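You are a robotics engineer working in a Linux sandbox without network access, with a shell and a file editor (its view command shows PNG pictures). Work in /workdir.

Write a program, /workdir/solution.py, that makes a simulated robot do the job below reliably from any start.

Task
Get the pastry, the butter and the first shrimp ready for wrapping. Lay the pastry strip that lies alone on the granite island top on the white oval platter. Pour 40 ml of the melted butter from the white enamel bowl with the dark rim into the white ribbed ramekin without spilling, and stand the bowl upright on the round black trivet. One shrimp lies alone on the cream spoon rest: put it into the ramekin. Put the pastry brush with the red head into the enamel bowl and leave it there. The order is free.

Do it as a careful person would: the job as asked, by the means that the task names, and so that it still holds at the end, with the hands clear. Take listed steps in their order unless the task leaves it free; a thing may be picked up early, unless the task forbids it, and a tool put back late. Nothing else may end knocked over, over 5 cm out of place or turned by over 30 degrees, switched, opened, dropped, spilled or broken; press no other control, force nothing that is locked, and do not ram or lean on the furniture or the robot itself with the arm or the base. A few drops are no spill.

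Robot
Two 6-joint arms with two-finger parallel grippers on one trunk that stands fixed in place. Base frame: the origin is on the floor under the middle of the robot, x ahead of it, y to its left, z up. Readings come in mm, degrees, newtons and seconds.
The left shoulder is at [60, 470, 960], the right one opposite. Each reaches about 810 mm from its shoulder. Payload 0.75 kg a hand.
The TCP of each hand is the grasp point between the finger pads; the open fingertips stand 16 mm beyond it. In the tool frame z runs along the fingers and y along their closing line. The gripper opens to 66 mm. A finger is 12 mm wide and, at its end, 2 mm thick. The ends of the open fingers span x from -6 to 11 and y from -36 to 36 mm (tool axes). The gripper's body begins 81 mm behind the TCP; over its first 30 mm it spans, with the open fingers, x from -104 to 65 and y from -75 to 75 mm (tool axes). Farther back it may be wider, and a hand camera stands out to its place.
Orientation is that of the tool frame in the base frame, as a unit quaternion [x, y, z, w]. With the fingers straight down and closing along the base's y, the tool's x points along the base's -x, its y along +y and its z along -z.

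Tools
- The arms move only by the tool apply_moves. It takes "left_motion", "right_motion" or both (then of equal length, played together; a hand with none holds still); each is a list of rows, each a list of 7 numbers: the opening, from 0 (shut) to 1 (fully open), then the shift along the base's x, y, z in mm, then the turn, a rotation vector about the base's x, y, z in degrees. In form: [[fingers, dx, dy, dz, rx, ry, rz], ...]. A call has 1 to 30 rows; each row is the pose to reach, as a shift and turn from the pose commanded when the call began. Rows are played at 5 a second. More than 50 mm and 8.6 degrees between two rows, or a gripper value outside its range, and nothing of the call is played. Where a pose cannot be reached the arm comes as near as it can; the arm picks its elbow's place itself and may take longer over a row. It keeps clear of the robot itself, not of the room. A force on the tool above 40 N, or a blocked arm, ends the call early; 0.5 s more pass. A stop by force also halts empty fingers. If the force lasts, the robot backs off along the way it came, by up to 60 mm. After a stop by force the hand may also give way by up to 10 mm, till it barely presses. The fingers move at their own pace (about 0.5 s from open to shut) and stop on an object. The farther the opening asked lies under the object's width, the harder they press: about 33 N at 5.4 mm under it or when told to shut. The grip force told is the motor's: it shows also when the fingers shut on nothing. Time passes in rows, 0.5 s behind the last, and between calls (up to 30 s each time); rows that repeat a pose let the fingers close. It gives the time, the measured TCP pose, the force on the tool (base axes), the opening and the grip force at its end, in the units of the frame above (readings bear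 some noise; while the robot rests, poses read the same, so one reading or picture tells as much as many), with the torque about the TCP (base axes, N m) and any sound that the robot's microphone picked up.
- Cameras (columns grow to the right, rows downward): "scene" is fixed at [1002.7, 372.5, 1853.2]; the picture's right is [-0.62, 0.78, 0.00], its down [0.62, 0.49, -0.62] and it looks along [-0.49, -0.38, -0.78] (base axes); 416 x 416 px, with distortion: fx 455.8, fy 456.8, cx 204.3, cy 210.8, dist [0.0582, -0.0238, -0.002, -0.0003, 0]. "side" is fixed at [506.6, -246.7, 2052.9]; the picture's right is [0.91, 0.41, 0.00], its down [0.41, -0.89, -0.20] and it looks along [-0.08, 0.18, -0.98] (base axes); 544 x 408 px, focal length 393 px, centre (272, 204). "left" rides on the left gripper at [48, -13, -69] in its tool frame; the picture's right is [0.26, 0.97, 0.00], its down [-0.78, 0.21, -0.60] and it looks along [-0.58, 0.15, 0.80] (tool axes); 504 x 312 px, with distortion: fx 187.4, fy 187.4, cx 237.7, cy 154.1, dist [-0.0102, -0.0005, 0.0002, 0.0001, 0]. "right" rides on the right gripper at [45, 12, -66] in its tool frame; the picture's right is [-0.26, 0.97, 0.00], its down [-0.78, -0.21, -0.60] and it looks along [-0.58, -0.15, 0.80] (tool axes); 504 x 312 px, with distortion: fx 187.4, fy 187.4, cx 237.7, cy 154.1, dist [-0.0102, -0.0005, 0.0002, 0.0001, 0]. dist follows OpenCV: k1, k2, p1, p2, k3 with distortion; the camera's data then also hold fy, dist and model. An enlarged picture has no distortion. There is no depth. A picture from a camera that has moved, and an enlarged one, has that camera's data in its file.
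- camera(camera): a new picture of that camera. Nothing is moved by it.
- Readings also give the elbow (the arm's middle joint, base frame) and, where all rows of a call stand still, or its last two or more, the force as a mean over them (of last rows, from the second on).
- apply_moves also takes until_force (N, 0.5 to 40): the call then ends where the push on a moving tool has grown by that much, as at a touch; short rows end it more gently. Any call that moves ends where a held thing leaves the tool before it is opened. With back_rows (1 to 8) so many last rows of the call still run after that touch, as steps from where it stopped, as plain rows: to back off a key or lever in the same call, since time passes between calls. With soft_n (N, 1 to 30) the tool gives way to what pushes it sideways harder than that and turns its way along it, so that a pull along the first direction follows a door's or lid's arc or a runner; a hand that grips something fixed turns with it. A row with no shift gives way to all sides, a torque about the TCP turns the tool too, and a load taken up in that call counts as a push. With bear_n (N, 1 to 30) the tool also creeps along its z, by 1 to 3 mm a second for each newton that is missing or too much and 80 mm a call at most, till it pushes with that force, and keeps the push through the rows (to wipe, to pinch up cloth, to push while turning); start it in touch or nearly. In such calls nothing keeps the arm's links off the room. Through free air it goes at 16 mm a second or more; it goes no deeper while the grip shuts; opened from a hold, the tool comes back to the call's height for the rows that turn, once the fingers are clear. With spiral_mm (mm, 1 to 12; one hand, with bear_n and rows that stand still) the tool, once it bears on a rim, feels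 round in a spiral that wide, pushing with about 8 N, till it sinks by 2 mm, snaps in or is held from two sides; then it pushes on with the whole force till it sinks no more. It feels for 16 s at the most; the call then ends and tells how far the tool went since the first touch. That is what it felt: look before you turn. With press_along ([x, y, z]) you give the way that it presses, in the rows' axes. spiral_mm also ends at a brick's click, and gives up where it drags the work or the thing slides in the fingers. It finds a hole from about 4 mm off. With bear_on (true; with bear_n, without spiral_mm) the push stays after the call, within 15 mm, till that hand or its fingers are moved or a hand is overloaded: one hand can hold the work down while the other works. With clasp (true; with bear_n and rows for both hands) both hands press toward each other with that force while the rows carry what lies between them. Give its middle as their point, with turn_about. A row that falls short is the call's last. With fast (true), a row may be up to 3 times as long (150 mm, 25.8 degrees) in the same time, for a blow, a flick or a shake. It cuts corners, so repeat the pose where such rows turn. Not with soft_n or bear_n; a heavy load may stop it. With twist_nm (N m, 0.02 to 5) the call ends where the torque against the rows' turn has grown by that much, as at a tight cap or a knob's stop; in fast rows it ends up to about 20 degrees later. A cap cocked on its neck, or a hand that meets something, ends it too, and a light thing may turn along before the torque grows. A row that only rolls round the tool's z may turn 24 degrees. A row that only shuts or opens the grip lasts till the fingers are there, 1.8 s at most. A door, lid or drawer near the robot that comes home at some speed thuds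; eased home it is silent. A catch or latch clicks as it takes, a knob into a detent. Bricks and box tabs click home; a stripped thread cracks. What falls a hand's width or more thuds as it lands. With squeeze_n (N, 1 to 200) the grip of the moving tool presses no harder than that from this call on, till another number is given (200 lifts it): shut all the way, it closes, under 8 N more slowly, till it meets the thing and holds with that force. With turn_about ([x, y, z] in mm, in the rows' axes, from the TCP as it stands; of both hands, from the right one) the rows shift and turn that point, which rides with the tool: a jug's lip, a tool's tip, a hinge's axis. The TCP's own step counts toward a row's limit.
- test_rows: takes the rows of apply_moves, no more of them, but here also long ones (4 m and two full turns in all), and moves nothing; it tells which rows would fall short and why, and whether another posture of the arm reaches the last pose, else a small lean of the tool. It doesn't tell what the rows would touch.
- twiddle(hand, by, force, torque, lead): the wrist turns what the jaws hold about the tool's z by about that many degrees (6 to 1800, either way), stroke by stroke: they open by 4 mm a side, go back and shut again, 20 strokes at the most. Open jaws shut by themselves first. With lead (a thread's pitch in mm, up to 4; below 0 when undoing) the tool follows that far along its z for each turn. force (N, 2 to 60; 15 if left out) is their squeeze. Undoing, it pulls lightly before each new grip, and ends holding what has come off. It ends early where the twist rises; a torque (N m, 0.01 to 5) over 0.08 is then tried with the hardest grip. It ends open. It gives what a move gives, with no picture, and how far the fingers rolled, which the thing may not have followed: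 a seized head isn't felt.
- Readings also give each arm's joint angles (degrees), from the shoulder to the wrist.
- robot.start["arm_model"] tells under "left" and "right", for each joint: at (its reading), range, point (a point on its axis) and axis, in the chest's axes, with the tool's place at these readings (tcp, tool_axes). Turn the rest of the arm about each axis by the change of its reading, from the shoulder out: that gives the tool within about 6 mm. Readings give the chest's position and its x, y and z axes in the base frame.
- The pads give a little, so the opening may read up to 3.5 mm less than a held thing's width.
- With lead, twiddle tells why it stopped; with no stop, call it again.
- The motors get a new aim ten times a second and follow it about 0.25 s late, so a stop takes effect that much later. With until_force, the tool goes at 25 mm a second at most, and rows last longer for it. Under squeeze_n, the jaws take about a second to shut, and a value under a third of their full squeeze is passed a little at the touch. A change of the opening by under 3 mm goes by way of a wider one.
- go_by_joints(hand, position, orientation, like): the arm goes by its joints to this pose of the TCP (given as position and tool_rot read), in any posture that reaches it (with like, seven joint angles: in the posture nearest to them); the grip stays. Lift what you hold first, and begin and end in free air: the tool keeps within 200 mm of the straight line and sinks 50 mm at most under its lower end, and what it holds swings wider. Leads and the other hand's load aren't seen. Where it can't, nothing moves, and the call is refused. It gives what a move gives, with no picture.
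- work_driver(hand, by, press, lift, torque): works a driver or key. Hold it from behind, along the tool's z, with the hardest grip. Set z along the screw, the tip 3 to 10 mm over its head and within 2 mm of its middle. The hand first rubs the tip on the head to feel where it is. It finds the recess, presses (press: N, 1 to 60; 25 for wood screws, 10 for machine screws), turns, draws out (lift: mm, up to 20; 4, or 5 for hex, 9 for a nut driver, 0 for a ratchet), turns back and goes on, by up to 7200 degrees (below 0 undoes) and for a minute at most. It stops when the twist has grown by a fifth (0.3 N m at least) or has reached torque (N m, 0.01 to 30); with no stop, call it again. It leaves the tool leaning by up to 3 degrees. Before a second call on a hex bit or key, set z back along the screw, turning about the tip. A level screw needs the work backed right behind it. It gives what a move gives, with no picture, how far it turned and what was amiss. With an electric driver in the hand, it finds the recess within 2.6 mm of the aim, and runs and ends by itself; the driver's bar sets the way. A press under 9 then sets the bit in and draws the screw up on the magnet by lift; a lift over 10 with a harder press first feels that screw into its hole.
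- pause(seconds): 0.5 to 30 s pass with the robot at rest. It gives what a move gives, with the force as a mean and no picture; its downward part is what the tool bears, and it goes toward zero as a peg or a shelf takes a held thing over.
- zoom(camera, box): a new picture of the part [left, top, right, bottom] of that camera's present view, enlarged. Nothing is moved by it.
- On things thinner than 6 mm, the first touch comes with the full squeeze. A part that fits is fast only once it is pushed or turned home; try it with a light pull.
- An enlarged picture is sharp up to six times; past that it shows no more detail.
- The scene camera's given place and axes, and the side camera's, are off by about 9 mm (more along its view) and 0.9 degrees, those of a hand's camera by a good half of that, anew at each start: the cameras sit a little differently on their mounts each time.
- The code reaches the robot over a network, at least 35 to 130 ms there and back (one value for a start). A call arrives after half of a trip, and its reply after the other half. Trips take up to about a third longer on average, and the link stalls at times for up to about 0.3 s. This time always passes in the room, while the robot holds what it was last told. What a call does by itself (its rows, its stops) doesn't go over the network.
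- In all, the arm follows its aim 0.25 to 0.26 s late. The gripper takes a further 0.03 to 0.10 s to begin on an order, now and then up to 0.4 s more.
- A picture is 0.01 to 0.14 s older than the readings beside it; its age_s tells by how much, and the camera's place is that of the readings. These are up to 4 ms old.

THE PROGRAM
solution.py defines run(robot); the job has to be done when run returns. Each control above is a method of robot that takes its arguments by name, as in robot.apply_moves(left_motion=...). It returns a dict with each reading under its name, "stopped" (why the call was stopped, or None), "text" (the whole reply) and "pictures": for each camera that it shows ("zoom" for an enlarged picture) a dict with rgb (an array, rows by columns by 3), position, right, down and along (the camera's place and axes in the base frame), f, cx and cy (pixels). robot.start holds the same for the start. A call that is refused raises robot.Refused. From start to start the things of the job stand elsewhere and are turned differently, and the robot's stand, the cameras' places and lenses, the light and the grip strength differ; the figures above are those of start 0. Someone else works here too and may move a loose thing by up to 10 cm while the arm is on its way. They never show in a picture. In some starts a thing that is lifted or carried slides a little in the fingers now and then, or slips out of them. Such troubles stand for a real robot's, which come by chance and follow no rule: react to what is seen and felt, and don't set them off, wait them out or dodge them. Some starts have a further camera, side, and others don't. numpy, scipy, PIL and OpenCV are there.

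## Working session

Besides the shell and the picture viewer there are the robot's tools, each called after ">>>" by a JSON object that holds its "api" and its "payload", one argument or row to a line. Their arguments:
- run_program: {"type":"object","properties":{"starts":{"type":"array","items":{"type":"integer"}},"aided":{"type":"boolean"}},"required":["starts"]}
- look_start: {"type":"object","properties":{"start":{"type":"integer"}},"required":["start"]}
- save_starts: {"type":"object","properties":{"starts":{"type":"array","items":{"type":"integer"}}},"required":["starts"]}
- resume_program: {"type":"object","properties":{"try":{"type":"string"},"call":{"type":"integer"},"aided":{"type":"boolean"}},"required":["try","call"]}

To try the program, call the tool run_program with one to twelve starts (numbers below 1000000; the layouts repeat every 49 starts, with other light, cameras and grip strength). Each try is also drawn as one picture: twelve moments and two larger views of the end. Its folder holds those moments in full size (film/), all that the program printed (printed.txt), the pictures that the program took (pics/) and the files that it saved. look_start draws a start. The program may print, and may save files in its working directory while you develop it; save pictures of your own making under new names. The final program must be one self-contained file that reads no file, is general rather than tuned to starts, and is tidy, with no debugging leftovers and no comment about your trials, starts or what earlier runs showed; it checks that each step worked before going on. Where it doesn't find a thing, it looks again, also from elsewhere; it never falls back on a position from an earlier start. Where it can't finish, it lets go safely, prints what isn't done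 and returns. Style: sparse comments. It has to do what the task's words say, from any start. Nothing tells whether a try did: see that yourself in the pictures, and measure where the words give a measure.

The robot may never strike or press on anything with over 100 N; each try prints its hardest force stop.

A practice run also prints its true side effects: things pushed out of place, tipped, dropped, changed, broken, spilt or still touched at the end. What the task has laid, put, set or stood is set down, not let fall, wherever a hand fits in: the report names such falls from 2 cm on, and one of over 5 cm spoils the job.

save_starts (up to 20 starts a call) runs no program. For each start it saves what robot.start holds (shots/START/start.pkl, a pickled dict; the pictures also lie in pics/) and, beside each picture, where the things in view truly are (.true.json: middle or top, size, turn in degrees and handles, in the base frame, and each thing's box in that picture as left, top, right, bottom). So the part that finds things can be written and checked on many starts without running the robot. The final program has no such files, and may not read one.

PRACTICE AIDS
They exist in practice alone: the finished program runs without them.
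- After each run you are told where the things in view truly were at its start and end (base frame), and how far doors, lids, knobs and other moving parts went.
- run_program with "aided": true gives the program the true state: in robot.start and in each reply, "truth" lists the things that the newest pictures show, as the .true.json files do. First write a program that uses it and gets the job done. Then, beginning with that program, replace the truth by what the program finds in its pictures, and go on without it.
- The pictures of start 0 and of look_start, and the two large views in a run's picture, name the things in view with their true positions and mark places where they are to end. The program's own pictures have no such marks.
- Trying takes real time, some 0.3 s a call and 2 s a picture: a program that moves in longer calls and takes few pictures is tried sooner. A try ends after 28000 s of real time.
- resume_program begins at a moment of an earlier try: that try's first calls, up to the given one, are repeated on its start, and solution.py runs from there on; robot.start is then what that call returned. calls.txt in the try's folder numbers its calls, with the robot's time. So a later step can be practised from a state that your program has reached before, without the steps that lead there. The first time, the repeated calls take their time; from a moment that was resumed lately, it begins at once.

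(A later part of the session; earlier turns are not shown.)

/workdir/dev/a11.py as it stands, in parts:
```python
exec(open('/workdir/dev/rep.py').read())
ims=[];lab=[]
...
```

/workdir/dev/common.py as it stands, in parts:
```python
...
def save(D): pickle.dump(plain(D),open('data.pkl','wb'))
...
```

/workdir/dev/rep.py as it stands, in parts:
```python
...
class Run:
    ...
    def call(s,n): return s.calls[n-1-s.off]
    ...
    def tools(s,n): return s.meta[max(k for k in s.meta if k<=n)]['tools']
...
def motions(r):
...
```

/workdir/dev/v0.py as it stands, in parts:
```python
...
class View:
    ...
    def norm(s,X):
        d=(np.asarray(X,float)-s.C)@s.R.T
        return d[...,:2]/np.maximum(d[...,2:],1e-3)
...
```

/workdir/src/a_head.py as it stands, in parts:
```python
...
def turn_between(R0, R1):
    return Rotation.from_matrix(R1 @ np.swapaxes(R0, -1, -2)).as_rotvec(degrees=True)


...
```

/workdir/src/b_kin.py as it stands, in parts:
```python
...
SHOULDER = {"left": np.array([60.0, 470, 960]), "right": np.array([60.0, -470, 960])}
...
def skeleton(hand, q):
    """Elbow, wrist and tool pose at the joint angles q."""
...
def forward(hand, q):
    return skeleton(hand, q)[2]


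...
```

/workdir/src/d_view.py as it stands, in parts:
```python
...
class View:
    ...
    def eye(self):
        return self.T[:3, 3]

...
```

```bash
cd /workdir && ls runs/013_start20 && awk '{ n=substr($0,2,4)+0; if (n>=150 && n<=270) print }' runs/013_start20/dev.txt | cut -c1-250 | grep -v "stays(" | head -50
```

```text
calls.txt
dev.txt
film
film.png
log.pkl
pics
printed.txt
solution.py
[150 174.9]    inspect(trivet) -> <[ 428.8 -103.9  914. ] x0 z0/0> (0.82, 1.00) TRUE [429.0, -102.0, 923.0] 89.0 0 
[152 180.0]    point_camera(Plan(-1.6 right <[ 541.1  -69.1 1044.3] x80 z145/55> | None)) -> None  
[155 180.0]    inspect(ramekin) -> <[599.7  -3.  914. ] x0 z0/0> (0.98, 1.00) TRUE [600.0, 0.0, 937.0] -90.0 0 
[157 184.1]    point_camera(Plan(-0.1 right <[ 561.2 -184.6 1055.1] x80 z154/39> | None)) -> None  
[160 184.1]    inspect(bowl) -> <[ 622.9 -145.5  914. ] x0 z0/0> (0.92, 1.00) TRUE [623.0, -143.0, 953.0] 175.0 0 
[160 184.1]    > take(bowl Plan(-2.3 right <[ 610.2 -217.8  974.4] x-21 z138/5> | <[ 622.9 -145.5  914. ] x-100 z0/0>))
[161 186.6]      set_fingers(right 44) -> None <[ 561.1 -187.9 1053. ] x80 z154/39> w43.9 q[ 27.  27.  56.   7.  71. 127.] e[ 0.3  0.  -0.8 -0.1  0.3  0.3] F[-9.0, -3.3, -2.5] 
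[163 191.7]      point_camera(Plan(-2.7 left <[ 516.4  -43.3 1081.9] x-115 z116/-67> | None)) -> None  
[177 207.0]      approach(right <[ 610.2 -217.8  974.4] x-21 z138/5>) -> None err [-0.1 -1.1 -2.2] <[ 609.1 -219.5  997.1] x-22 z137/6> w43.9 q[  30.   25.   77.  -24.   39. -124.] e[-0.2 -2.6 -0.   0.2 -0.6 -0.3] F[1.6, 1.7, -6.3] 
[185 215.4]      lower(right 974.40) -> 970.58 <[ 610.1 -219.1  970.6] x-20 z139/5> w43.9 q[  29.   27.   77.  -24.   38. -124.] e[ 0.1 -1.5 -0.4 -0.4  0.1  0.5] F[-4.9, -1.4, -3.2] 
[186 216.8]      set_fingers(right 0 200) -> None <[ 610.9 -218.   972.7] x-21 z138/5> w4.3 q[  29.   27.   77.  -24.   38. -124.] e[-0.  -1.4 -0.4 -0.1  0.5 -0.5] F[6.6, 3.3, 2.9] 
[186 216.8]    < take -> right  
[190 233.2]    point_camera(Plan(-2.5 left <[ 529.4   62.9 1039.8] x-99 z143/-47> | None)) -> None  
[193 233.2]    inspect(ramekin) -> <[599.6  -2.7 914. ] x0 z0/0> (0.95, 1.00) TRUE [600.0, 0.0, 937.0] -90.0 0 
[196 233.2]    regard(right) -> None (<[ 620.6 -156.5  963.6] x-104 z5/147>, (0.79, 0.86)) now <[ 620.6 -156.5  963.6] x-104 z5/147> held <[-50.3 -47.7  56.6] x82 z138/-26> TRUE [618.0, -152.0, 1003.0] 177.0 5 
[199 243.3]    point_camera(Plan(-0.5 left <[ 529.7   95.5 1004.2] x-60 z120/-60> | None)) -> None  
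[202 243.3]    regard(right) -> None (<[689.3 -79.6 981.9] x-108 z24/138>, (0.74, 0.85)) now <[689.3 -79.6 981.9] x-108 z24/138> held <[-49.8 -47.7  57. ] x87 z138/-26> TRUE [677.0, -66.0, 1018.0] -176.0 24 
[203 244.9]    STOPPED stopped in row 4 (right hand): the force on the tool passed its limit at 40 N (the readings are from after the stop); the commanded pose is now the measured one {'left': ([-1.1, 0.3, 0.5], [30.6, 21.6, 0.0, 90.8, 66.2, 28.2, 99
[203 244.9]    FAILED in pour_butter stopped in row 4 (right hand): the force on the tool passed its limit at 40 N (the readings are from after the stop); the commanded pose is now the measured one
[203 244.9]  > recover()
[219 255.2]  > pour_butter()
[221 262.6]    point_camera(Plan(-3.0 left <[ 540.9   86.9 1029.4] x-117 z137/-60> | None)) -> None  
[224 262.6]    inspect(ramekin) -> <[599.4  -2.3 914. ] x0 z0/0> (0.94, 1.00) TRUE [600.0, 0.0, 937.0] -90.0 0 
[227 262.6]    regard(right) -> None (<[ 689.4  -79.8 1013.9] x-101 z26/142>, (0.77, 0.84)) now <[ 689.4  -79.8 1013.9] x-101 z26/142> held <[-49.8 -46.8  57.3] x82 z138/-26> TRUE [676.0, -66.0, 1049.0] -174.0 26 
[230 269.1]    point_camera(Plan(-0.4 left <[ 560.4  109.1 1008.7] x-138 z125/-73> | None)) -> None  
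[233 269.1]    regard(right) -> None (<[ 693.1  -77.8 1005.1] x-108 z26/143>, (0.77, 0.85)) now <[ 693.1  -77.8 1005.1] x-108 z26/143> held <[-50.2 -46.8  57.1] x87 z138/-26> TRUE [680.0, -64.0, 1041.0] -176.0 26 
[234 271.2]    STOPPED stopped in row 6 (right hand): the force on the tool passed its limit at 40 N (the readings are from after the stop); the commanded pose is now the measured one {'left': ([-6.1, 1.3, -1.8], [24.5, 30.4, 0.0, 72.6, 52.5, 49.5, 5
[234 271.2]    FAILED in pour_butter stopped in row 6 (right hand): the force on the tool passed its limit at 40 N (the readings are from after the stop); the commanded pose is now the measured one
[234 271.2]  > recover()
[250 280.1]  > pour_butter()
[252 287.6]    point_camera(Plan(-3.0 left <[ 540.7   87.3 1029.4] x-117 z137/-60> | None)) -> None  
[255 287.6]    inspect(ramekin) -> <[599.4  -2.4 914. ] x0 z0/0> (0.96, 1.00) TRUE [600.0, 0.0, 937.0] -90.0 0 
[258 287.6]    regard(right) -> None (<[ 692.5  -77.6 1016.3] x-111 z28/143>, (0.76, 0.85)) now <[ 692.5  -77.6 1016.3] x-111 z28/143> held <[-50.4 -46.9  57.2] x92 z137/-26> TRUE [678.0, -64.0, 1051.0] -172.0 28 
[261 294.6]    point_camera(Plan(-0.4 left <[ 560.3  109.  1008.7] x-138 z125/-73> | None)) -> None  
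[264 294.6]    regard(right) -> None (<[689.6 -78.9 992.6] x-121 z25/141>, (0.74, 0.85)) now <[689.6 -78.9 992.6] x-121 z25/141> held <[-50.1 -47.   57.3] x97 z138/-26> TRUE [677.0, -65.0, 1028.0] -179.0 26 
[265 297.3]    STOPPED stopped in row 10 (right hand): the force on the tool passed its limit at 40 N (the readings are from after the stop); the commanded pose is now the measured one {'left': ([-4.8, 2.0, -1.5], [24.8, 30.5, 0.0, 70.7, 52.3, 49.4, 
[265 297.3]    FAILED in pour_butter stopped in row 10 (right hand): the force on the tool passed its limit at 40 N (the readings are from after the stop); the commanded pose is now the measured one
[265 297.3]  > recover()
```

View /workdir/runs/013_start20/film.png

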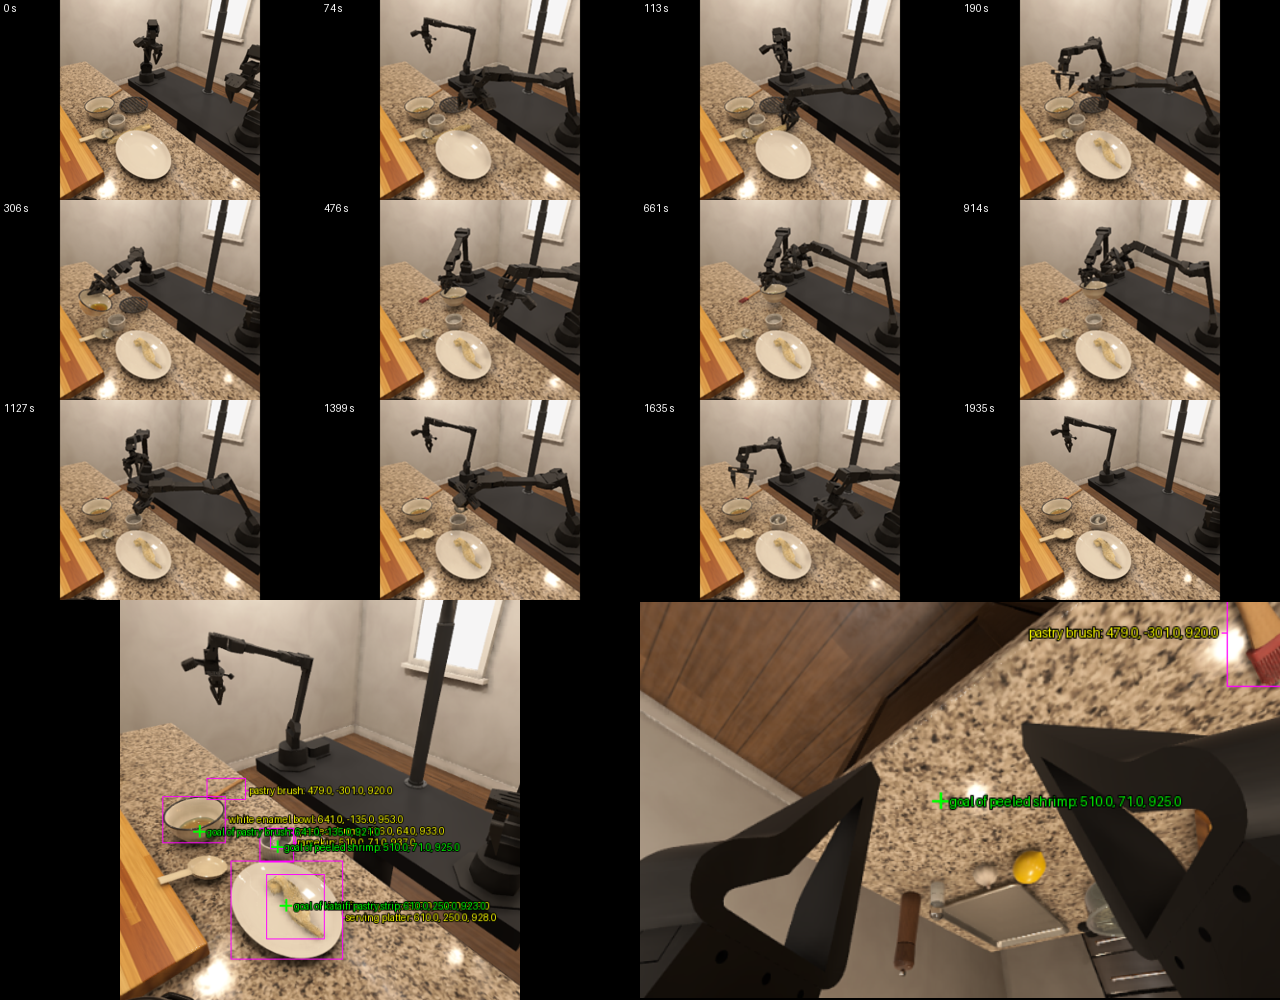

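```bash
cd /workdir/dev && cat jumps.py; python3 jumps.py 013_start20 013_start1 013_start2 013_start0 2>&1 | cut -c1-200 | head -50; grep STOPPED ../runs/013_start20/dev.txt ../runs/013_start0/dev.txt | sed 's/stopped in row.*measured one//' | cut -c1-260
```

```text
import pickle,sys,numpy as np
for name in sys.argv[1:]:
    log=pickle.load(open(f'/workdir/runs/{name}/log.pkl','rb')); last={}; rd=log['start']; print('==',name)
    for n,(c,kw,r) in enumerate(log['calls'],1+log.get('offset',0)):
        if isinstance(r,str): continue
        if 'left_position' in r: rd=r
        for t in r.get('truth',[]):
            p=np.array(t['centre'],float); k=t['name']
            if p[0]>760: continue
            if k in last and np.linalg.norm(p-last[k][1])>5:
                d={h:np.linalg.norm(np.array(rd[h+'_position'])-p) for h in('left','right')}; h=min(d,key=d.get)
                w=rd[h+'_gripper_width']
                if not(d[h]<150 and w<20): print(f"{last[k][0]}-{n} t{rd['t']:.0f} {k}: {last[k][1]} -> {p} tilt {t.get('tilt')} near {h} {d[h]:.0f} w{w}")
            last[k]=n,p
== 013_start20
396-397 t417 ramekin: [600.   0. 937.] -> [526.  53. 937.] tilt 0 near right 200 w3.8
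396-397 t417 trivet: [ 429. -102.  923.] -> [ 374. -115.  916.] tilt 7 near right 168 w3.8
397-398 t420 trivet: [ 374. -115.  916.] -> [287. -68.  36.] tilt 162 near right 962 w3.8
1639-1640 t1476 peeled shrimp: [509.  66. 940.] -> [506.  63. 933.] tilt None near left 25 w23.8
== 013_start1
106-107 t141 kataifi pastry strip: [506. 245. 932.] -> [526. 257. 927.] tilt None near left 72 w40.1
107-108 t143 kataifi pastry strip: [526. 257. 927.] -> [519. 257. 939.] tilt None near left 83 w40.1
116-117 t148 kataifi pastry strip: [518. 258. 939.] -> [ 496.  236. 1012.] tilt None near left 99 w40.1
117-118 t150 kataifi pastry strip: [ 496.  236. 1012.] -> [ 481.  238. 1010.] tilt None near left 102 w66.0
122-123 t152 kataifi pastry strip: [ 481.  238. 1010.] -> [479. 235. 984.] tilt None near left 93 w66.0
128-129 t156 kataifi pastry strip: [478. 234. 981.] -> [485. 231. 982.] tilt None near left 91 w48.0
129-130 t161 kataifi pastry strip: [485. 231. 982.] -> [ 349.  565. 1036.] tilt None near left 107 w48.0
132-133 t170 kataifi pastry strip: [ 349.  562. 1034.] -> [534. 426. 968.] tilt None near left 101 w48.0
137-138 t172 kataifi pastry strip: [534. 426. 968.] -> [541. 419. 978.] tilt None near left 102 w48.0
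139-140 t179 kataifi pastry strip: [540. 419. 978.] -> [ 339.  562. 1028.] tilt None near left 113 w48.0
151-152 t191 kataifi pastry strip: [ 338.  562. 1028.] -> [ 479.  364. 1005.] tilt None near left 102 w48.0
152-153 t192 kataifi pastry strip: [ 479.  364. 1005.] -> [ 479.  350. 1009.] tilt None near left 99 w66.0
156-157 t194 kataifi pastry strip: [ 479.  351. 1009.] -> [501. 278. 978.] tilt None near left 93 w66.0
165-166 t209 kataifi pastry strip: [504. 283. 980.] -> [495. 356. 974.] tilt None near left 100 w48.0
172-173 t216 kataifi pastry strip: [494. 357. 975.] -> [ 341.  564. 1031.] tilt None near left 114 w48.0
173-174 t216 kataifi pastry strip: [ 341.  564. 1031.] -> [ 333.  565. 1030.] tilt None near left 114 w48.0
174-175 t223 kataifi pastry strip: [ 333.  565. 1030.] -> [ 337.  562. 1029.] tilt None near left 114 w48.0
185-186 t228 kataifi pastry strip: [ 338.  562. 1029.] -> [ 444.  438. 1002.] tilt None near left 107 w48.0
186-187 t230 kataifi pastry strip: [ 444.  438. 1002.] -> [ 449.  429. 1002.] tilt None near left 107 w66.0
190-191 t233 kataifi pastry strip: [ 449.  429. 1002.] -> [509. 289. 984.] tilt None near left 95 w66.0
191-192 t234 kataifi pastry strip: [509. 289. 984.] -> [509. 287. 979.] tilt None near left 93 w66.0
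198-199 t248 kataifi pastry strip: [508. 290. 979.] -> [440. 407. 978.] tilt None near left 98 w48.0
203-204 t252 kataifi pastry strip: [440. 407. 978.] -> [443. 408. 934.] tilt None near left 56 w48.0
211-212 t258 kataifi pastry strip: [443. 407. 935.] -> [439. 415. 981.] tilt None near left 94 w48.0
213-214 t264 kataifi pastry strip: [440. 415. 981.] -> [ 342.  558. 1031.] tilt None near left 113 w48.0
214-215 t264 kataifi pastry strip: [ 342.  558. 1031.] -> [ 338.  561. 1030.] tilt None near left 114 w48.0
225-226 t275 kataifi pastry strip: [ 340.  560. 1029.] -> [411. 503. 997.] tilt None near left 106 w48.0
226-227 t276 kataifi pastry strip: [411. 503. 997.] -> [416. 494. 995.] tilt None near left 108 w66.0
230-231 t280 kataifi pastry strip: [416. 494. 996.] -> [502. 278. 979.] tilt None near left 93 w66.0
239-240 t296 kataifi pastry strip: [504. 280. 986.] -> [456. 513. 971.] tilt None near left 102 w48.0
246-247 t302 kataifi pastry strip: [455. 513. 971.] -> [ 341.  555. 1034.] tilt None near left 113 w48.0
247-248 t303 kataifi pastry strip: [ 341.  555. 1034.] -> [ 331.  566. 1032.] tilt None near left 112 w48.0
248-249 t310 kataifi pastry strip: [ 331.  566. 1032.] -> [ 337.  561. 1029.] tilt None near left 114 w48.0
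258-259 t313 kataifi pastry strip: [ 337.  561. 1029.] -> [381. 554. 994.] tilt None near left 105 w48.0
259-260 t314 kataifi pastry strip: [381. 554. 994.] -> [382. 548. 996.] tilt None near left 106 w66.0
263-264 t318 kataifi pastry strip: [382. 548. 996.] -> [512. 290. 983.] tilt None near left 95 w66.0
272-273 t338 kataifi pastry strip: [511. 291. 979.] -> [352. 545. 971.] tilt None near left 92 w48.0
277-278 t341 kataifi pastry strip: [352. 545. 971.] -> [356. 539. 925.] tilt None near left 44 w48.0
283-284 t346 kataifi pastry strip: [356. 538. 924.] -> [347. 547. 975.] tilt None near left 87 w48.0
285-286 t352 kataifi pastry strip: [347. 547. 973.] -> [ 340.  560. 1034.] tilt None near left 110 w48.0
298-299 t365 kataifi pastry strip: [ 339.  560. 1031.] -> [364. 575. 997.] tilt None near left 102 w48.0
299-300 t366 kataifi pastry strip: [364. 575. 997.] -> [367. 568. 996.] tilt None near left 104 w66.0
303-304 t370 kataifi pastry strip: [367. 568. 996.] -> [516. 287. 984.] tilt None near left 94 w66.0
308-309 t375 kataifi pastry strip: [514. 284. 984.] -> [370.  26. 990.] tilt None near left 92 w66.0
../runs/013_start20/dev.txt:[203 244.9]    STOPPED  {'left': ([-1.1, 0.3, 0.5], [30.6, 21.6, 0.0, 90.8, 66.2, 28.2, 99.0]), 'right': ([-24.6, -21.1, -10.2], [38.1, 44.9, 0.0, 39.8, -41.3, 51.7, -130.1])}
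../runs/013_start20/dev.txt:[234 271.2]    STOPPED  {'left': ([-6.1, 1.3, -1.8], [24.5, 30.4, 0.0, 72.6, 52.5, 49.5, 52.6]), 'right': ([-26.8, -23.0, -11.2], [38.0, 43.4, 0.0, 37.8, -41.7, 50.4, -132.2])}
../runs/013_start20/dev.txt:[265 297.3]    STOPPED  {'left': ([-4.8, 2.0, -1.5], [24.8, 30.5, 0.0, 70.7, 52.3, 49.4, 53.3]), 'right': ([-23.4, -20.9, -10.5], [38.5, 42.6, 0.0, 41.0, -45.9, 49.3, -128.3])}
../runs/013_start20/dev.txt:[301 326.0]    STOPPED  {'left': ([-1.6, 0.8, -0.1], [30.5, 21.8, 0.0, 90.1, 66.6, 28.1, 98.2]), 'right': ([-26.7, -19.3, -13.0], [35.6, 44.4, 0.0, 33.8, -31.1, 48.3, -151.0])}
../runs/013_start20/dev.txt:[327 348.6]    STOPPED  {'left': ([-10.1, 8.3, -6.5], [39.4, 29.9, 0.0, 58.5, 4.5, 55.5, 124.3]), 'right': ([-25.8, -20.6, -12.4], [36.2, 44.1, 0.0, 35.2, -34.6, 51.3, -139.0])}
../runs/013_start20/dev.txt:[369 385.2]    STOPPED  {'left': ([-1.3, -0.3, 1.3], [30.5, 21.5, 0.0, 90.9, 65.0, 26.9, 99.3]), 'right': ([-7.9, -3.9, -4.9], [35.3, 45.7, 0.0, 31.2, -29.1, 47.6, -161.8])}
../runs/013_start20/dev.txt:[374 396.9]    STOPPED stopped (right hand): the force on the tool passed its limit at 40 N (the readings are from after the stop); the commanded pose is now the measured one {'left': ([-0.2, -0.9, -1.1], [-20.0, -13.9, 0.0, 88.5, 0
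../runs/013_start20/dev.txt:[1246 1081.2]  STOPPED  {'left': ([-7.2, 4.2, -7.7], [28.6, 9.9, 0.0, 71.3, -22.5, 79.8, -151.9]), 'right': ([2.5, 2.0, 1.9], [28.7, 31.9, 0.0, 70.4, -21.0, 38.6, -125.4])}
../runs/013_start0/dev.txt:[331 342.3]      STOPPED  {'left': ([6.4, -4.2, 2.7], [33.8, 57.3, 0.0, 29.3, -1.2, 39.0, 140.3]), 'right': ([-5.3, -5.9, -6.7], [41.7, 17.1, 0.0, 61.7, -2.6, 48.4, -148.6])}
../runs/013_start0/dev.txt:[407 418.8]      STOPPED  {'left': ([17.5, -11.8, 4.9], [33.5, 56.0, 0.0, 28.9, -0.4, 38.6, 139.7]), 'right': ([-1.9, -0.8, -1.6], [33.7, 14.2, 0.0, 66.8, 18.5, 54.2, 134.1])}
../runs/013_start0/dev.txt:[426 437.2]      STOPPED  {'left': ([-25.8, 19.0, -8.2], [35.8, 51.8, 0.0, 28.6, 2.0, 41.0, 116.7]), 'right': ([-5.3, -2.8, -4.8], [30.1, 20.8, 0.0, 54.2, 23.6, 66.2, 101.6])}
../runs/013_start0/dev.txt:[445 453.9]      STOPPED  {'left': ([-22.9, 16.0, -7.8], [36.3, 50.9, 0.0, 29.4, 2.2, 40.8, 111.4]), 'right': ([1.8, 0.9, 1.6], [30.1, 20.7, 0.0, 54.9, 24.0, 65.7, 101.3])}
../runs/013_start0/dev.txt:[464 470.7]      STOPPED  {'left': ([-17.9, 13.1, -7.1], [37.1, 49.4, 0.0, 32.2, 2.9, 39.9, 102.7]), 'right': ([0.9, -0.1, -0.7], [30.0, 21.0, 0.0, 54.0, 23.9, 66.5, 101.6])}
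../runs/013_start0/dev.txt:[483 487.9]      STOPPED  {'left': ([-18.4, 13.4, -4.3], [38.2, 48.1, 0.0, 33.9, 3.9, 40.0, 91.2]), 'right': ([2.8, 1.9, 2.1], [30.1, 20.8, 0.0, 55.2, 23.8, 66.3, 101.6])}
```

```bash
cd /workdir && awk '{ n=substr($0,2,4)+0; if (n>=365 && n<=425) print }' runs/013_start20/dev.txt | cut -c1-220 | head -40
```

```text
[365 380.5]    stays(ramekin views:le) -> True (0.78, 1.00) shift 1.4 
[365 380.5]    measure(left) -> None 0.0 ml tilt <[694.  -84.4 995.4] x-118 z34/140> TRUE [677.0, -67.0, 1028.0] -154.0 34 
[368 383.7]    stays(ramekin views:le) -> True (0.93, 1.00) shift 1.7 
[368 383.7]    measure(left) -> None 0.0 ml tilt <[ 696.2  -84.6 1017.9] x-117 z36/143> TRUE [678.0, -68.0, 1050.0] -153.0 36 
[369 385.2]    STOPPED stopped in row 4 (right hand): the force on the tool passed its limit at 40 N (the readings are from after the stop); the commanded pose is now the measured one {'left': ([-1.3, -0.3, 1.3], [30.5, 
[370 387.6]    FAILED in pour_butter stopped in row 4 (right hand): the force on the tool passed its limit at 40 N (the readings are from after the stop); the commanded pose is now the measured one
[370 387.6]  > recover()
[372 391.2]    TEXT right hand out of reach, approached as far as the arm can: row 3 (row 3: the arm is stretched; short by 6.0 mm and 0.0 degrees)
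[374 396.9]    STOPPED stopped (right hand): the force on the tool passed its limit at 40 N (the readings are from after the stop); the commanded pose is now the measured one {'left': ([-0.2, -0.9, -1.1], [-20.0, -13.9, 
[386 396.9]    stays(ramekin views:sc,sc,sc,sc,sc,sc,si,si,si,si,le,ri) -> True (0.81, 1.00) shift 0.7 
[386 396.9]    stays(rest views:sc,sc,sc,sc,sc,sc,si,si,si,si,le,ri) -> True (0.80, 1.00) shift 0.5 
[386 396.9]    stays(platter views:sc,sc,sc,sc,sc,sc,si,si,si,si,le,ri) -> True (0.87, 1.00) shift 0.8 
[386 396.9]    stays(trivet views:sc,sc,sc,sc,sc,sc,si,si,si,si,le,ri) -> True (0.84, 1.00) shift 0.5 
[386 396.9]    stays(brush views:sc,sc,sc,sc,sc,sc,si,si,si,si,le,ri) -> True (0.71, 0.79) shift 2.2 
[386 396.9]  bowl_stands() -> False  
[386 396.9]  > stand_bowl()
[388 405.6]    point_camera(Plan(-1.8 left <[ 386.5  -30.6 1049. ] x-112 z148/-65> | None)) -> None  
[391 405.6]    inspect(trivet) -> <[ 428.3 -103.4  914. ] x0 z0/0> (0.85, 1.00) TRUE [429.0, -102.0, 923.0] 89.0 0 
[394 405.6]    regard(right) -> None (<[688.3 -84.  990.6] x-112 z26/139>, (0.74, 0.83)) now <[688.3 -84.  990.6] x-112 z26/139> held <[-50.8 -46.3  56.5] x110 z138/-26> TRUE [676.0, -70.0, 1026.0] -156.0 25 
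[394 405.6]    > put(right Plan(-0.0 right <[ 448.7 -167.2  990.6] x1 z138/35> | <[ 428.3 -103.4  932. ] x-110 z0/0>) 44 8)
[396 410.5]      point_camera(Plan(-2.2 left <[ 332.3   78.1 1262.6] x-135 z132/-74> | None)) -> None  
[398 419.6]      TEXT heard: thud, thud
[402 419.6]      stays(trivet views:sc,ri,le,si) -> False (0.05, 0.79) shift 12.0 
[402 419.6]      FAILED in approach the trivet has moved
[402 419.6]  > recover()
[418 429.9]    stays(ramekin views:sc,sc,sc,sc,sc,sc,si,si,si,si,le,ri) -> False (0.02, 1.00) shift 0.3 
[418 429.9]    search(ramekin views:sc,sc,sc,sc,sc,sc,si,si,si,si,le,ri) -> ((<[526.9  50.7 914. ] x0 z0/0>, 0.96))  
[418 429.9]    stays(rest views:sc,sc,sc,sc,sc,sc,si,si,si,si,le,ri) -> True (0.79, 1.00) shift 0.3 
[418 429.9]    stays(platter views:sc,sc,sc,sc,sc,sc,si,si,si,si,le,ri) -> True (0.88, 1.00) shift 0.6 
[418 429.9]    stays(trivet views:sc,sc,sc,sc,sc,sc,si,si,si,si,le,ri) -> False (0.04, 0.69) shift 2.2 
[418 429.9]    search(trivet views:sc,sc,sc,sc,sc,sc,si,si,si,si,le,ri) -> ()  
[418 429.9]    stays(brush views:sc,sc,sc,sc,sc,sc,si,si,si,si,le,ri) -> True (0.86, 1.00) shift 1.0 
```

```bash
cd /workdir/dev && cat > a12.py <<'EOF'
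exec(open('/workdir/dev/rep.py').read())
r=Run('013_start20')
for n in (372,373,374,397,398):
    c,kw,rp=r.call(n); print(n,c,list(kw),rp['text'][:330].replace('\n',' | '))
for m in motions(r):
    if 200<=m['n']<=222 or 366<=m['n']<=400: print(m['n'],m['hand'][0],len(m['aims']),'q',m['q'].round(),'e',(m['aims'][-1]-m['q']).round(1),'STOP' if m['rp']['stopped'] else '')
EOF
python3 a12.py
```

```text
372 apply_moves ['right_motion', 'squeeze_n'] t: 391.2 | left_position: [518.0, 105.5, 1089.1] | left_tool_rot: [0.709, -0.445, 0.497, 0.23] | left_ft_force: [3.9, -3.6, -6.0] | left_moment: [-0.07, -0.08, 0.25] | left_gripper_width: 65.5 | left_grasp_force: 0.3 | left_joint angles: [30.5, 12.7, 0.0, 90.8, 64.4, 27.0, 99.7] | left_elbow: [167.1, 407.0, 1238.9] | right_position: [685.7, -126.
373 apply_moves ['left_motion', 'squeeze_n'] t: 396.2 | left_position: [334.4, 569.2, 1146.2] | left_tool_rot: [-0.18, 0.983, 0.006, 0.042] | left_ft_force: [2.8, 1.1, -5.6] | left_mean force: [0.55, -0.75, -8.86] | left_moment: [-0.03, -0.23, 0.0] | left_gripper_width: 65.5 | left_grasp_force: 0.1 | left_joint angles: [-20.0, -13.9, 0.0, 88.5, 0.2, 100.6, 0.8] | left_elbow: [46.9, 465.0, 1
374 go_by_joints ['hand', 'position', 'orientation', 'like'] t: 396.9 | left_position: [334.3, 569.2, 1146.4] | left_tool_rot: [-0.18, 0.983, 0.005, 0.042] | left_ft_force: [-0.2, -0.9, -1.1] | left_moment: [0.14, -0.18, 0.01] | left_gripper_width: 65.5 | left_grasp_force: 0.1 | left_joint angles: [-20.0, -13.9, 0.0, 88.5, 0.2, 100.6, 0.7] | left_elbow: [46.9, 465.0, 1265.9] | right_position: [687.2, -126.
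397 apply_moves ['right_motion', 'squeeze_n'] t: 417.2 | left_position: [335.5, 81.9, 1265.2] | left_tool_rot: [-0.429, 0.811, -0.392, -0.07] | left_ft_force: [7.8, -10.5, 9.6] | left_moment: [-0.03, -0.1, 0.08] | left_gripper_width: 65.5 | left_grasp_force: 0.1 | left_joint angles: [47.1, 3.5, 0.0, 57.4, 18.8, 75.8, 105.5] | left_elbow: [112.9, 413.1, 1255.9] | right_position: [521.0, -138.
398 apply_moves ['right_motion', 'squeeze_n'] t: 419.6 | left_position: [335.3, 82.2, 1265.3] | left_tool_rot: [-0.429, 0.811, -0.392, -0.07] | left_ft_force: [6.6, -8.3, 8.2] | left_mean force: [7.47, -9.16, 7.8] | left_moment: [-0.02, -0.09, 0.1] | left_gripper_width: 65.5 | left_grasp_force: 0.1 | left_joint angles: [47.1, 3.5, 0.0, 57.4, 18.8, 75.8, 105.4] | left_elbow: [112.9, 413.1, 12
203 r 9 q [  38.   45.   40.  -41.   52. -130.] e [-0.5 -5.   0.9 -1.8 -4.1 -4.1] STOP
204 l 9 q [-30.  13.  91. -66.  29. -99.] e [-0.4 -1.7 -0.3  0.  -0.4 -0.4] 
205 r 6 q [  38.   44.   38.  -41.   52. -131.] e [-0.  -3.9  1.9 -0.2 -0.4  0.6] 
206 l 23 q [ 20. -13.  87.  -0. 102.   1.] e [-0.4 -2.8  2.8  0.5 -2.3 -0.9] 
220 l 21 q [-33.  23.  68. -23.  50. -94.] e [-0.1 -0.6 -0.5 -0.6 -0.5  0. ] 
221 l 4 q [-33.  27.  68. -24.  49. -94.] e [-0.1  0.2 -1.  -0.1  0.   0.1] 
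366 r 6 q [  35.   46.   30.  -29.   48. -162.] e [ 0.6 -3.6  1.9 -1.7 -0.5  1.7] 
369 r 7 q [  35.   46.   31.  -29.   48. -162.] e [ 1.4 -3.7  4.2 -5.5 -1.4  4.3] STOP
370 r 9 q [  33.   54.   16.  -17.   59. -166.] e [-0.1  2.2 -3.4  0.6  1.3 -0.6] 
371 l 9 q [ -30.   13.   91.  -64.   27. -100.] e [ 0.1 -1.9 -0.4 -0.7 -0.2  0.4] 
372 r 6 q [  33.   55.   13.  -17.   60. -167.] e [ 0.  -5.6 -1.1  0.2  0.4  0.1] 
373 l 22 q [ 20. -14.  88.  -0. 101.  -1.] e [ 0.  -2.3  1.1  0.2 -1.2  0.1] 
387 l 27 q [ -55.   27.   55.   -3.   67. -127.] e [-0.2 -1.6  2.7 -0.9 -3.1  1.1] 
388 l 4 q [ -55.   28.   55.   -4.   65. -128.] e [-0.1 -0.8  2.  -0.8 -1.9  1.2] 
395 l 12 q [ -47.    4.   57.  -19.   76. -106.] e [ 0.3 -3.3  3.6 -1.2 -1.9  2.1] 
396 l 3 q [ -47.    4.   57.  -19.   76. -106.] e [ 0.2 -3.6  4.2 -1.4 -2.6  2.2] 
397 r 30 q [  37.   17.   90.   -5.   29. -154.] e [ 1.4 -8.7 -0.1 -2.5  2.2  3.9] 
398 r 9 q [  38.    5.  110.    1.   21. -154.] e [ 1.4 -9.2 -1.  -5.6  3.2  8.1] 
```

```bash
cd /workdir/dev && cat > a13.py <<'EOF'
exec(open('/workdir/dev/rep.py').read())
def jac(h,q):
    T=forward(h,q); J=np.zeros((6,6))
    for i in range(6):
        T2=forward(h,q+np.eye(6)[i]*0.01); J[:3,i]=(T2[:3,3]-T[:3,3])/1000/np.radians(0.01); J[3:,i]=turn_between(T[:3,:3],T2[:3,:3])/0.01
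    return J
rows=[]
for st in (2,3,5,6,10,11,17,24,38,1):
    r=Run(f'013_start{st}'); X=[]
    for m in motions(r):
        h=m['hand']; rp=m['rp']
        if rp['stopped']: break
        if m['n']<20: continue
        W=np.r_[rp[h+'_ft_force'],rp[h+'_moment']]; tau=jac(h,m['q']).T@W
        reach=np.hypot(*(skeleton(h,m['q'])[1]-SHOULDER[h])[:2]); ld=r.tools(m['n'])[h][2]
        X.append(np.r_[st,h=='left',ld=='bowl',reach,m['q'],m['aims'][-1]-m['q'],tau,np.linalg.norm(W[:3]),m['n']])
    rows+=X; X=np.array(X)
    for hh in (0,1):
        Y=X[(X[:,1]==hh)&(X[:,2]==0)]; o=f'{st} {hh}'
        for j in range(3):
            A=np.c_[Y[:,10+j],Y[:,3]/500,np.ones(len(Y))]; c=np.linalg.lstsq(A,Y[:,16+j],rcond=None)[0]; o+=f' | j{j} {c} sd {np.std(A@c-Y[:,16+j]):.2f} tau {np.percentile(Y[:,16+j],[2,98])}'
        print(o)
R=np.array(rows); np.save('/tmp/R.npy',R)
for lo,hi in ((25,35),(35,40),(40,45),(45,50),(50,60),(60,90)):
    for b in (0,1):
        Y=R[(R[:,6]>=lo)&(R[:,6]<hi)&(R[:,2]==b)]
        if len(Y): print(lo,hi,b,len(Y),np.percentile(Y[:,22],[50,90,100]))
Y=R[R[:,2]==1]; print('bowl',np.percentile(Y[:,16:22],[2,50,98],axis=0)); Y=R[R[:,2]==0]; print('empty',np.percentile(Y[:,16:22],[2,50,98],axis=0))
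print('e',np.percentile(R[:,10:16],[0,1,99,100],axis=0))
EOF
python3 a13.py
```

```text
2 0 | j0 [-1.55  0.22 -0.01] sd 0.85 tau [-1.45  2.38] | j1 [-0.49 -0.56  0.21] sd 2.10 tau [-4.4  3.7] | j2 [-6.66  2.78 -4.09] sd 3.05 tau [-6.25  7.26]
2 1 | j0 [-0.76 -0.4   0.33] sd 0.66 tau [-1.66  1.76] | j1 [-0.72 -1.42  0.31] sd 1.75 tau [-3.97  3.54] | j2 [-4.44  7.93 -8.86] sd 2.90 tau [-5.38  5.89]
3 0 | j0 [-0.28 -0.33  0.46] sd 0.73 tau [-1.11  2.04] | j1 [-0.78 -0.5  -0.14] sd 1.83 tau [-3.79  4.08] | j2 [-6.84  0.   -3.09] sd 2.81 tau [-5.61  6.81]
3 1 | j0 [-0.8  -0.33  0.23] sd 0.91 tau [-2.16  2.7 ] | j1 [-0.64 -1.04  0.48] sd 2.09 tau [-3.93  3.79] | j2 [-8.24  3.73 -6.14] sd 2.84 tau [-6.2   7.13]
5 0 | j0 [-1.46 -0.16  0.04] sd 1.76 tau [-3.64  4.27] | j1 [-0.6  -2.93  1.82] sd 1.78 tau [-3.26  3.58] | j2 [-5.67  4.56 -5.49] sd 2.63 tau [-6.11  6.14]
5 1 | j0 [-0.39  0.34 -0.38] sd 0.92 tau [-2.16  2.03] | j1 [-0.48 -1.79  1.26] sd 1.94 tau [-4.12  3.66] | j2 [-4.27  1.09 -3.34] sd 3.42 tau [-6.38  6.74]
6 0 | j0 [-1.81 -0.52  0.57] sd 0.74 tau [-1.47  2.01] | j1 [-1.05  0.84 -1.94] sd 1.99 tau [-4.58  3.97] | j2 [-3.02  3.05 -4.18] sd 3.16 tau [-5.4   6.41]
6 1 | j0 [-1.67  0.05 -0.09] sd 0.97 tau [-2.45  2.3 ] | j1 [-0.4  -1.97  1.25] sd 2.19 tau [-3.83  4.03] | j2 [-5.67  5.46 -7.33] sd 3.25 tau [-6.39  6.92]
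10 0 | j0 [-2.2   0.32 -0.28] sd 1.14 tau [-3.2   3.18] | j1 [-0.87 -2.32  1.08] sd 2.02 tau [-5.8   3.72] | j2 [-2.77  2.09 -2.48] sd 3.18 tau [-5.96  6.05]
10 1 | j0 [ 0.42 -0.59  0.42] sd 0.78 tau [-1.98  1.73] | j1 [-0.36 -0.82  0.25] sd 1.81 tau [-3.24  2.94] | j2 [-3.58  5.4  -5.78] sd 2.90 tau [-6.    6.34]
11 0 | j0 [-0.92 -0.   -0.01] sd 0.67 tau [-1.35  1.49] | j1 [-0.84 -0.88  0.04] sd 1.78 tau [-4.87  3.17] | j2 [-4.36  4.84 -5.68] sd 2.73 tau [-5.37  5.81]
11 1 | j0 [-1.2  -0.68  0.4 ] sd 1.21 tau [-2.77  2.56] | j1 [-0.74 -1.05  0.4 ] sd 2.26 tau [-6.9   3.93] | j2 [-4.12  8.26 -8.84] sd 3.32 tau [-5.74  6.83]
17 0 | j0 [-2.95 -0.6   0.49] sd 0.70 tau [-2.13  1.57] | j1 [-0.91  1.89 -2.44] sd 1.59 tau [-3.52  3.54] | j2 [-5.78  5.33 -6.09] sd 2.37 tau [-5.58  5.97]
17 1 | j0 [-1.09  0.09 -0.22] sd 0.54 tau [-1.5   0.75] | j1 [-0.46 -1.18  0.54] sd 2.07 tau [-3.78  3.32] | j2 [-4.54  2.46 -3.29] sd 3.37 tau [-5.62  6.62]
24 0 | j0 [-0.07 -0.6   0.58] sd 0.72 tau [-1.55  1.66] | j1 [-0.49  0.01 -0.34] sd 1.73 tau [-3.7   3.51] | j2 [-8.36  4.86 -7.  ] sd 2.40 tau [-6.26  6.62]
24 1 | j0 [-1.06 -0.63  0.45] sd 0.94 tau [-2.27  2.04] | j1 [-0.32  1.83 -1.51] sd 1.59 tau [-3.55  3.51] | j2 [-7.2   6.46 -7.75] sd 2.35 tau [-5.84  6.9 ]
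38 0 | j0 [-1.7  -0.83  0.93] sd 1.31 tau [-3.55  2.8 ] | j1 [-1.1  -3.28  1.64] sd 2.44 tau [-6.5   4.27] | j2 [-4.8   4.49 -4.77] sd 3.52 tau [-6.61  7.21]
38 1 | j0 [-0.44  0.12 -0.28] sd 0.84 tau [-2.28  1.43] | j1 [-0.31  0.98 -0.79] sd 2.16 tau [-3.99  3.91] | j2 [-5.46  6.48 -7.81] sd 2.87 tau [-6.13  7.17]
1 0 | j0 [-1.17  1.04 -0.66] sd 0.99 tau [-1.84  2.76] | j1 [-0.45  0.7  -0.84] sd 2.21 tau [-5.75  4.61] | j2 [-3.92  8.13 -7.93] sd 3.48 tau [-6.3   7.07]
1 1 | j0 [-0.74 -0.98  0.62] sd 0.85 tau [-2.59  1.41] | j1 [-0.4  -2.15  1.54] sd 1.80 tau [-3.76  3.36] | j2 [-3.39  2.75 -3.34] sd 3.20 tau [-5.42  6.17]
25 35 0 14 [19.46 25.99 33.16]
35 40 0 5 [ 5.73 25.17 33.57]
40 45 0 114 [18.03 30.11 36.59]
45 50 0 233 [15.88 29.03 35.78]
45 50 1 3 [29.07 30.18 30.46]
50 60 0 957 [15.93 25.89 32.59]
50 60 1 28 [26.5  29.55 30.61]
60 90 0 915 [13.57 22.28 30.92]
60 90 1 148 [21.41 27.58 30.45]
bowl [[-2.56 -2.7  -4.09 -0.6  -4.39 -0.2 ]
 [ 0.13  1.32 -0.66 -0.11 -0.27 -0.07]
 [ 3.59  6.05  6.69  1.21  4.54  0.09]]
empty [[-2.3  -4.61 -6.05 -0.66 -4.96 -0.1 ]
 [-0.04 -0.1   0.54 -0.01  0.73 -0.  ]
 [ 2.34  3.83  6.88  0.59  5.08  0.11]]
e [[-0.7  -3.91 -2.69 -1.22 -1.4  -1.55]
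 [-0.4  -3.45 -1.55 -0.84 -0.78 -0.66]
 [ 0.4   0.48  0.67  0.67  0.58  0.97]
 [ 0.7   0.82  1.33  1.88  1.2   1.32]]
```

```bash
cd /workdir/dev && cat > a14.py <<'EOF'
exec(open('/workdir/dev/rep.py').read())
def jac(h,q,k):
    f=lambda q: skeleton(h,q)[1] if k==0 else forward(h,q)[:3,3]
    return np.stack([(f(q+np.eye(6)[i]*0.01)-f(q))/1000/np.radians(0.01) for i in range(6)],1)
rows=[]
for st in (0,2,3,5,6,10,11,17,24,38,1,20):
    r=Run(f'013_start{st}'); X=[]
    for m in motions(r):
        h=m['hand']; rp=m['rp']
        if rp['stopped']: break
        if m['n']<20: continue
        F=np.array(rp.get(h+'_mean force',rp[h+'_ft_force'])); tau=jac(h,m['q'],0).T@F
        reach=np.hypot(*(skeleton(h,m['q'])[1]-SHOULDER[h])[:2]); ld=r.tools(m['n'])[h][2]
        X.append(np.r_[st,h=='left',ld=='bowl',reach,m['q'],m['aims'][-1]-m['q'],tau,np.linalg.norm(F),m['n'],np.sign(m['q']-m['q0']),F])
    rows+=X; X=np.array(X)
    for hh in (0,1):
        Y=X[(X[:,1]==hh)&(X[:,2]==0)]; o=f'{st} {hh}'
        for j in range(3):
            A=np.c_[Y[:,10+j],Y[:,3]/500,np.ones(len(Y))]; c=np.linalg.lstsq(A,Y[:,16+j],rcond=None)[0]; o+=f' | j{j} {c} sd {np.std(A@c-Y[:,16+j]):.2f} tau {np.percentile(Y[:,16+j],[2,98])}'
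        if st in (0,2,3,5): print(o)
R=np.array(rows); np.save('/tmp/R.npy',R)
Y=R[(R[:,6]<48)&(R[:,2]==0)]; Y=Y[np.argsort(-Y[:,22])]
for y in np.r_[Y[:12],Y[-8:]]: print(int(y[0]),int(y[23]),y[4:10].round(),'e',y[10:16].round(1),'tau',y[16:19].round(1),'F',y[22].round(),y[24:30].astype(int))
EOF
python3 a14.py
```

```text
0 0 | j0 [-0.88  0.55 -0.5 ] sd 0.26 tau [-0.6   0.49] | j1 [-2.53 -5.44  2.29] sd 0.52 tau [-2.53  4.5 ] | j2 [-2.4   0.15 -1.09] sd 1.11 tau [-1.79  2.71]
0 1 | j0 [-1.42  0.02 -0.07] sd 0.26 tau [-0.75  0.58] | j1 [-2.33 -4.54  1.82] sd 0.50 tau [-4.11  3.9 ] | j2 [-2.26  0.37 -1.54] sd 1.08 tau [-2.03  2.32]
2 0 | j0 [-1.64 -0.06  0.07] sd 0.26 tau [-0.72  0.65] | j1 [-2.48 -4.39  1.23] sd 0.60 tau [-4.31  4.12] | j2 [-2.41 -0.3  -0.54] sd 1.13 tau [-2.14  2.38]
2 1 | j0 [-0.98 -0.12  0.07] sd 0.23 tau [-0.51  0.52] | j1 [-2.6  -5.09  1.83] sd 0.68 tau [-6.23  3.86] | j2 [-1.67 -0.16 -0.79] sd 1.16 tau [-2.24  2.01]
3 0 | j0 [-1.29 -0.45  0.46] sd 0.29 tau [-0.61  0.69] | j1 [-2.6  -3.92  1.05] sd 0.47 tau [-4.85  4.79] | j2 [-2.34 -1.35  0.1 ] sd 1.10 tau [-2.02  2.44]
3 1 | j0 [-0.9  -0.23  0.18] sd 0.27 tau [-0.65  0.6 ] | j1 [-2.51 -4.66  1.56] sd 0.55 tau [-4.83  4.18] | j2 [-3.09 -0.22 -1.08] sd 1.13 tau [-2.2   2.29]
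5 0 | j0 [-1.19  0.98 -0.87] sd 0.31 tau [-0.49  1.05] | j1 [-2.57 -5.12  1.66] sd 0.50 tau [-4.76  4.57] | j2 [-2.08 -0.03 -0.47] sd 1.02 tau [-2.01  2.21]
5 1 | j0 [-1.26  0.16 -0.14] sd 0.29 tau [-0.74  0.66] | j1 [-2.4  -4.19  1.53] sd 0.50 tau [-3.11  4.49] | j2 [-1.33 -0.91  0.05] sd 1.24 tau [-2.1   2.29]
38 510 [ 15.  48.  44. -46.  80.  84.] e [ 0.1 -3.1 -0.  -0.4 -0.  -0. ] tau [-0.1  4.4 -0.9] F 37.0 [ 0 -1  1  0  1  1]
5 331 [-42.  42.  46.  -2.  48. -98.] e [-0.1 -3.2 -0.  -0.2 -0.2  0.1] tau [ 0.4  4.4 -1.1] F 36.0 [ 0 -1  1  0 -1  0]
0 330 [ -34.   58.   28.    1.   39. -140.] e [-0.1 -1.   0.1  0.1 -0.5 -0.3] tau [ 0.3 -2.   0.6] F 36.0 [-1  1 -1  1  1 -1]
5 306 [ -32.   47.   46.  -17.   39. -128.] e [ 0.2 -2.9 -0.7 -0.1  0.2 -0.1] tau [ 0.5  4.1 -1.1] F 36.0 [ 0 -1  1  1 -1 -1]
5 381 [ 17.  48.  44. -41.  86.  90.] e [ 0.2 -2.8 -0.4 -0.3  0.2 -0. ] tau [ 0.4  4.3 -0.8] F 35.0 [ 1 -1  1 -1 -1  1]
0 100 [-20.  33.  32.  -5.  94.  61.] e [ 0.1  0.  -1.7 -0.   0.5  0.1] tau [-0.3 -1.8  1. ] F 35.0 [ 1  1 -1 -1  1  1]
5 332 [-42.  42.  48.  -2.  47. -98.] e [-0.1 -3.  -0.4 -0.2  0.3  0.1] tau [ 0.4  3.9 -1.3] F 34.0 [ 0 -1  1  0 -1  0]
20 104 [ -17.   31.   36.   -4.   94. -114.] e [ 0.1 -0.4 -0.8  0.  -0.  -0.4] tau [-0.1 -1.5  1.5] F 34.0 [ 1  1 -1 -1  1 -1]
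5 380 [ 17.  48.  43. -41.  87.  90.] e [ 0.2 -3.3  0.6 -0.5 -0.2  0.3] tau [-0.4  4.8 -0.4] F 34.0 [ 0 -1  1  0  1  0]
6 314 [36. 45. 44. -6. 52.  2.] e [ 0.1 -2.9 -0.2  0.2 -0.3  0. ] tau [-0.7  3.9 -0.8] F 34.0 [ 1 -1  1  1 -1  1]
0 325 [ -34.   49.   30.    1.   39. -140.] e [-0.2 -0.1 -1.4  0.3 -0.1 -0.5] tau [ 0.4 -2.4  0.4] F 33.0 [-1  1 -1  1 -1 -1]
20 112 [ -13.   43.   44.   -4.   91. -109.] e [ 0.  -0.7 -0.2 -0.1 -0.4 -0.1] tau [-0.6 -1.6  2. ] F 33.0 [ 1  1 -1 -1  1  0]
6 372 [ 36.  59.  30.  -4.  33. -16.] e [-0.   0.2 -1.6  0.   0.4 -0.1] tau [-0.1 -2.5 -1.2] F 4.0 [-1  1  1  1 -1 -1]
5 341 [-42.  44.  48.  -3.  47. -98.] e [ 0.  -0.2 -0.7  0.2  0.1 -0.1] tau [ 0.2 -2.5 -1.2] F 4.0 [ 0  1  0  0 -1  0]
5 338 [-42.  43.  48.  -3.  47. -98.] e [-0.1 -0.2 -0.7  0.2  0.1 -0.2] tau [ 0.1 -2.4 -1.2] F 4.0 [ 0  1  0  0 -1  0]
6 103 [ -14.   42.   47.  -16.   84. -111.] e [ 0.2 -0.2 -0.4 -0.1  0.3  0.1] tau [-0.3 -2.2 -1.2] F 4.0 [ 1  1  1  1 -1  1]
6 386 [ 36.  62.  29.  -4.  34. -17.] e [-0.  -1.8 -0.  -0.4 -0.3  0.5] tau [ 0.4  0.1 -0.1] F 4.0 [ 0 -1  1  1 -1 -1]
2 524 [  38.   45.   45.   27.   77. -142.] e [ 0.1 -1.5 -0.5  0.2  0.3  0. ] tau [-0.5  1.   0.3] F 3.0 [0 0 0 0 0 0]
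2 525 [  38.   45.   45.   27.   77. -142.] e [ 0.1 -1.5 -0.5  0.2  0.3  0. ] tau [-0.3  1.   0.3] F 3.0 [0 0 0 0 0 0]
5 398 [ 17.  51.  44. -42.  87.  90.] e [ 0.  -2.  -0.2  0.2 -0.2 -0.2] tau [ 1.1 -0.  -0. ] F 2.0 [-1  0 -1  1  1  0]
```

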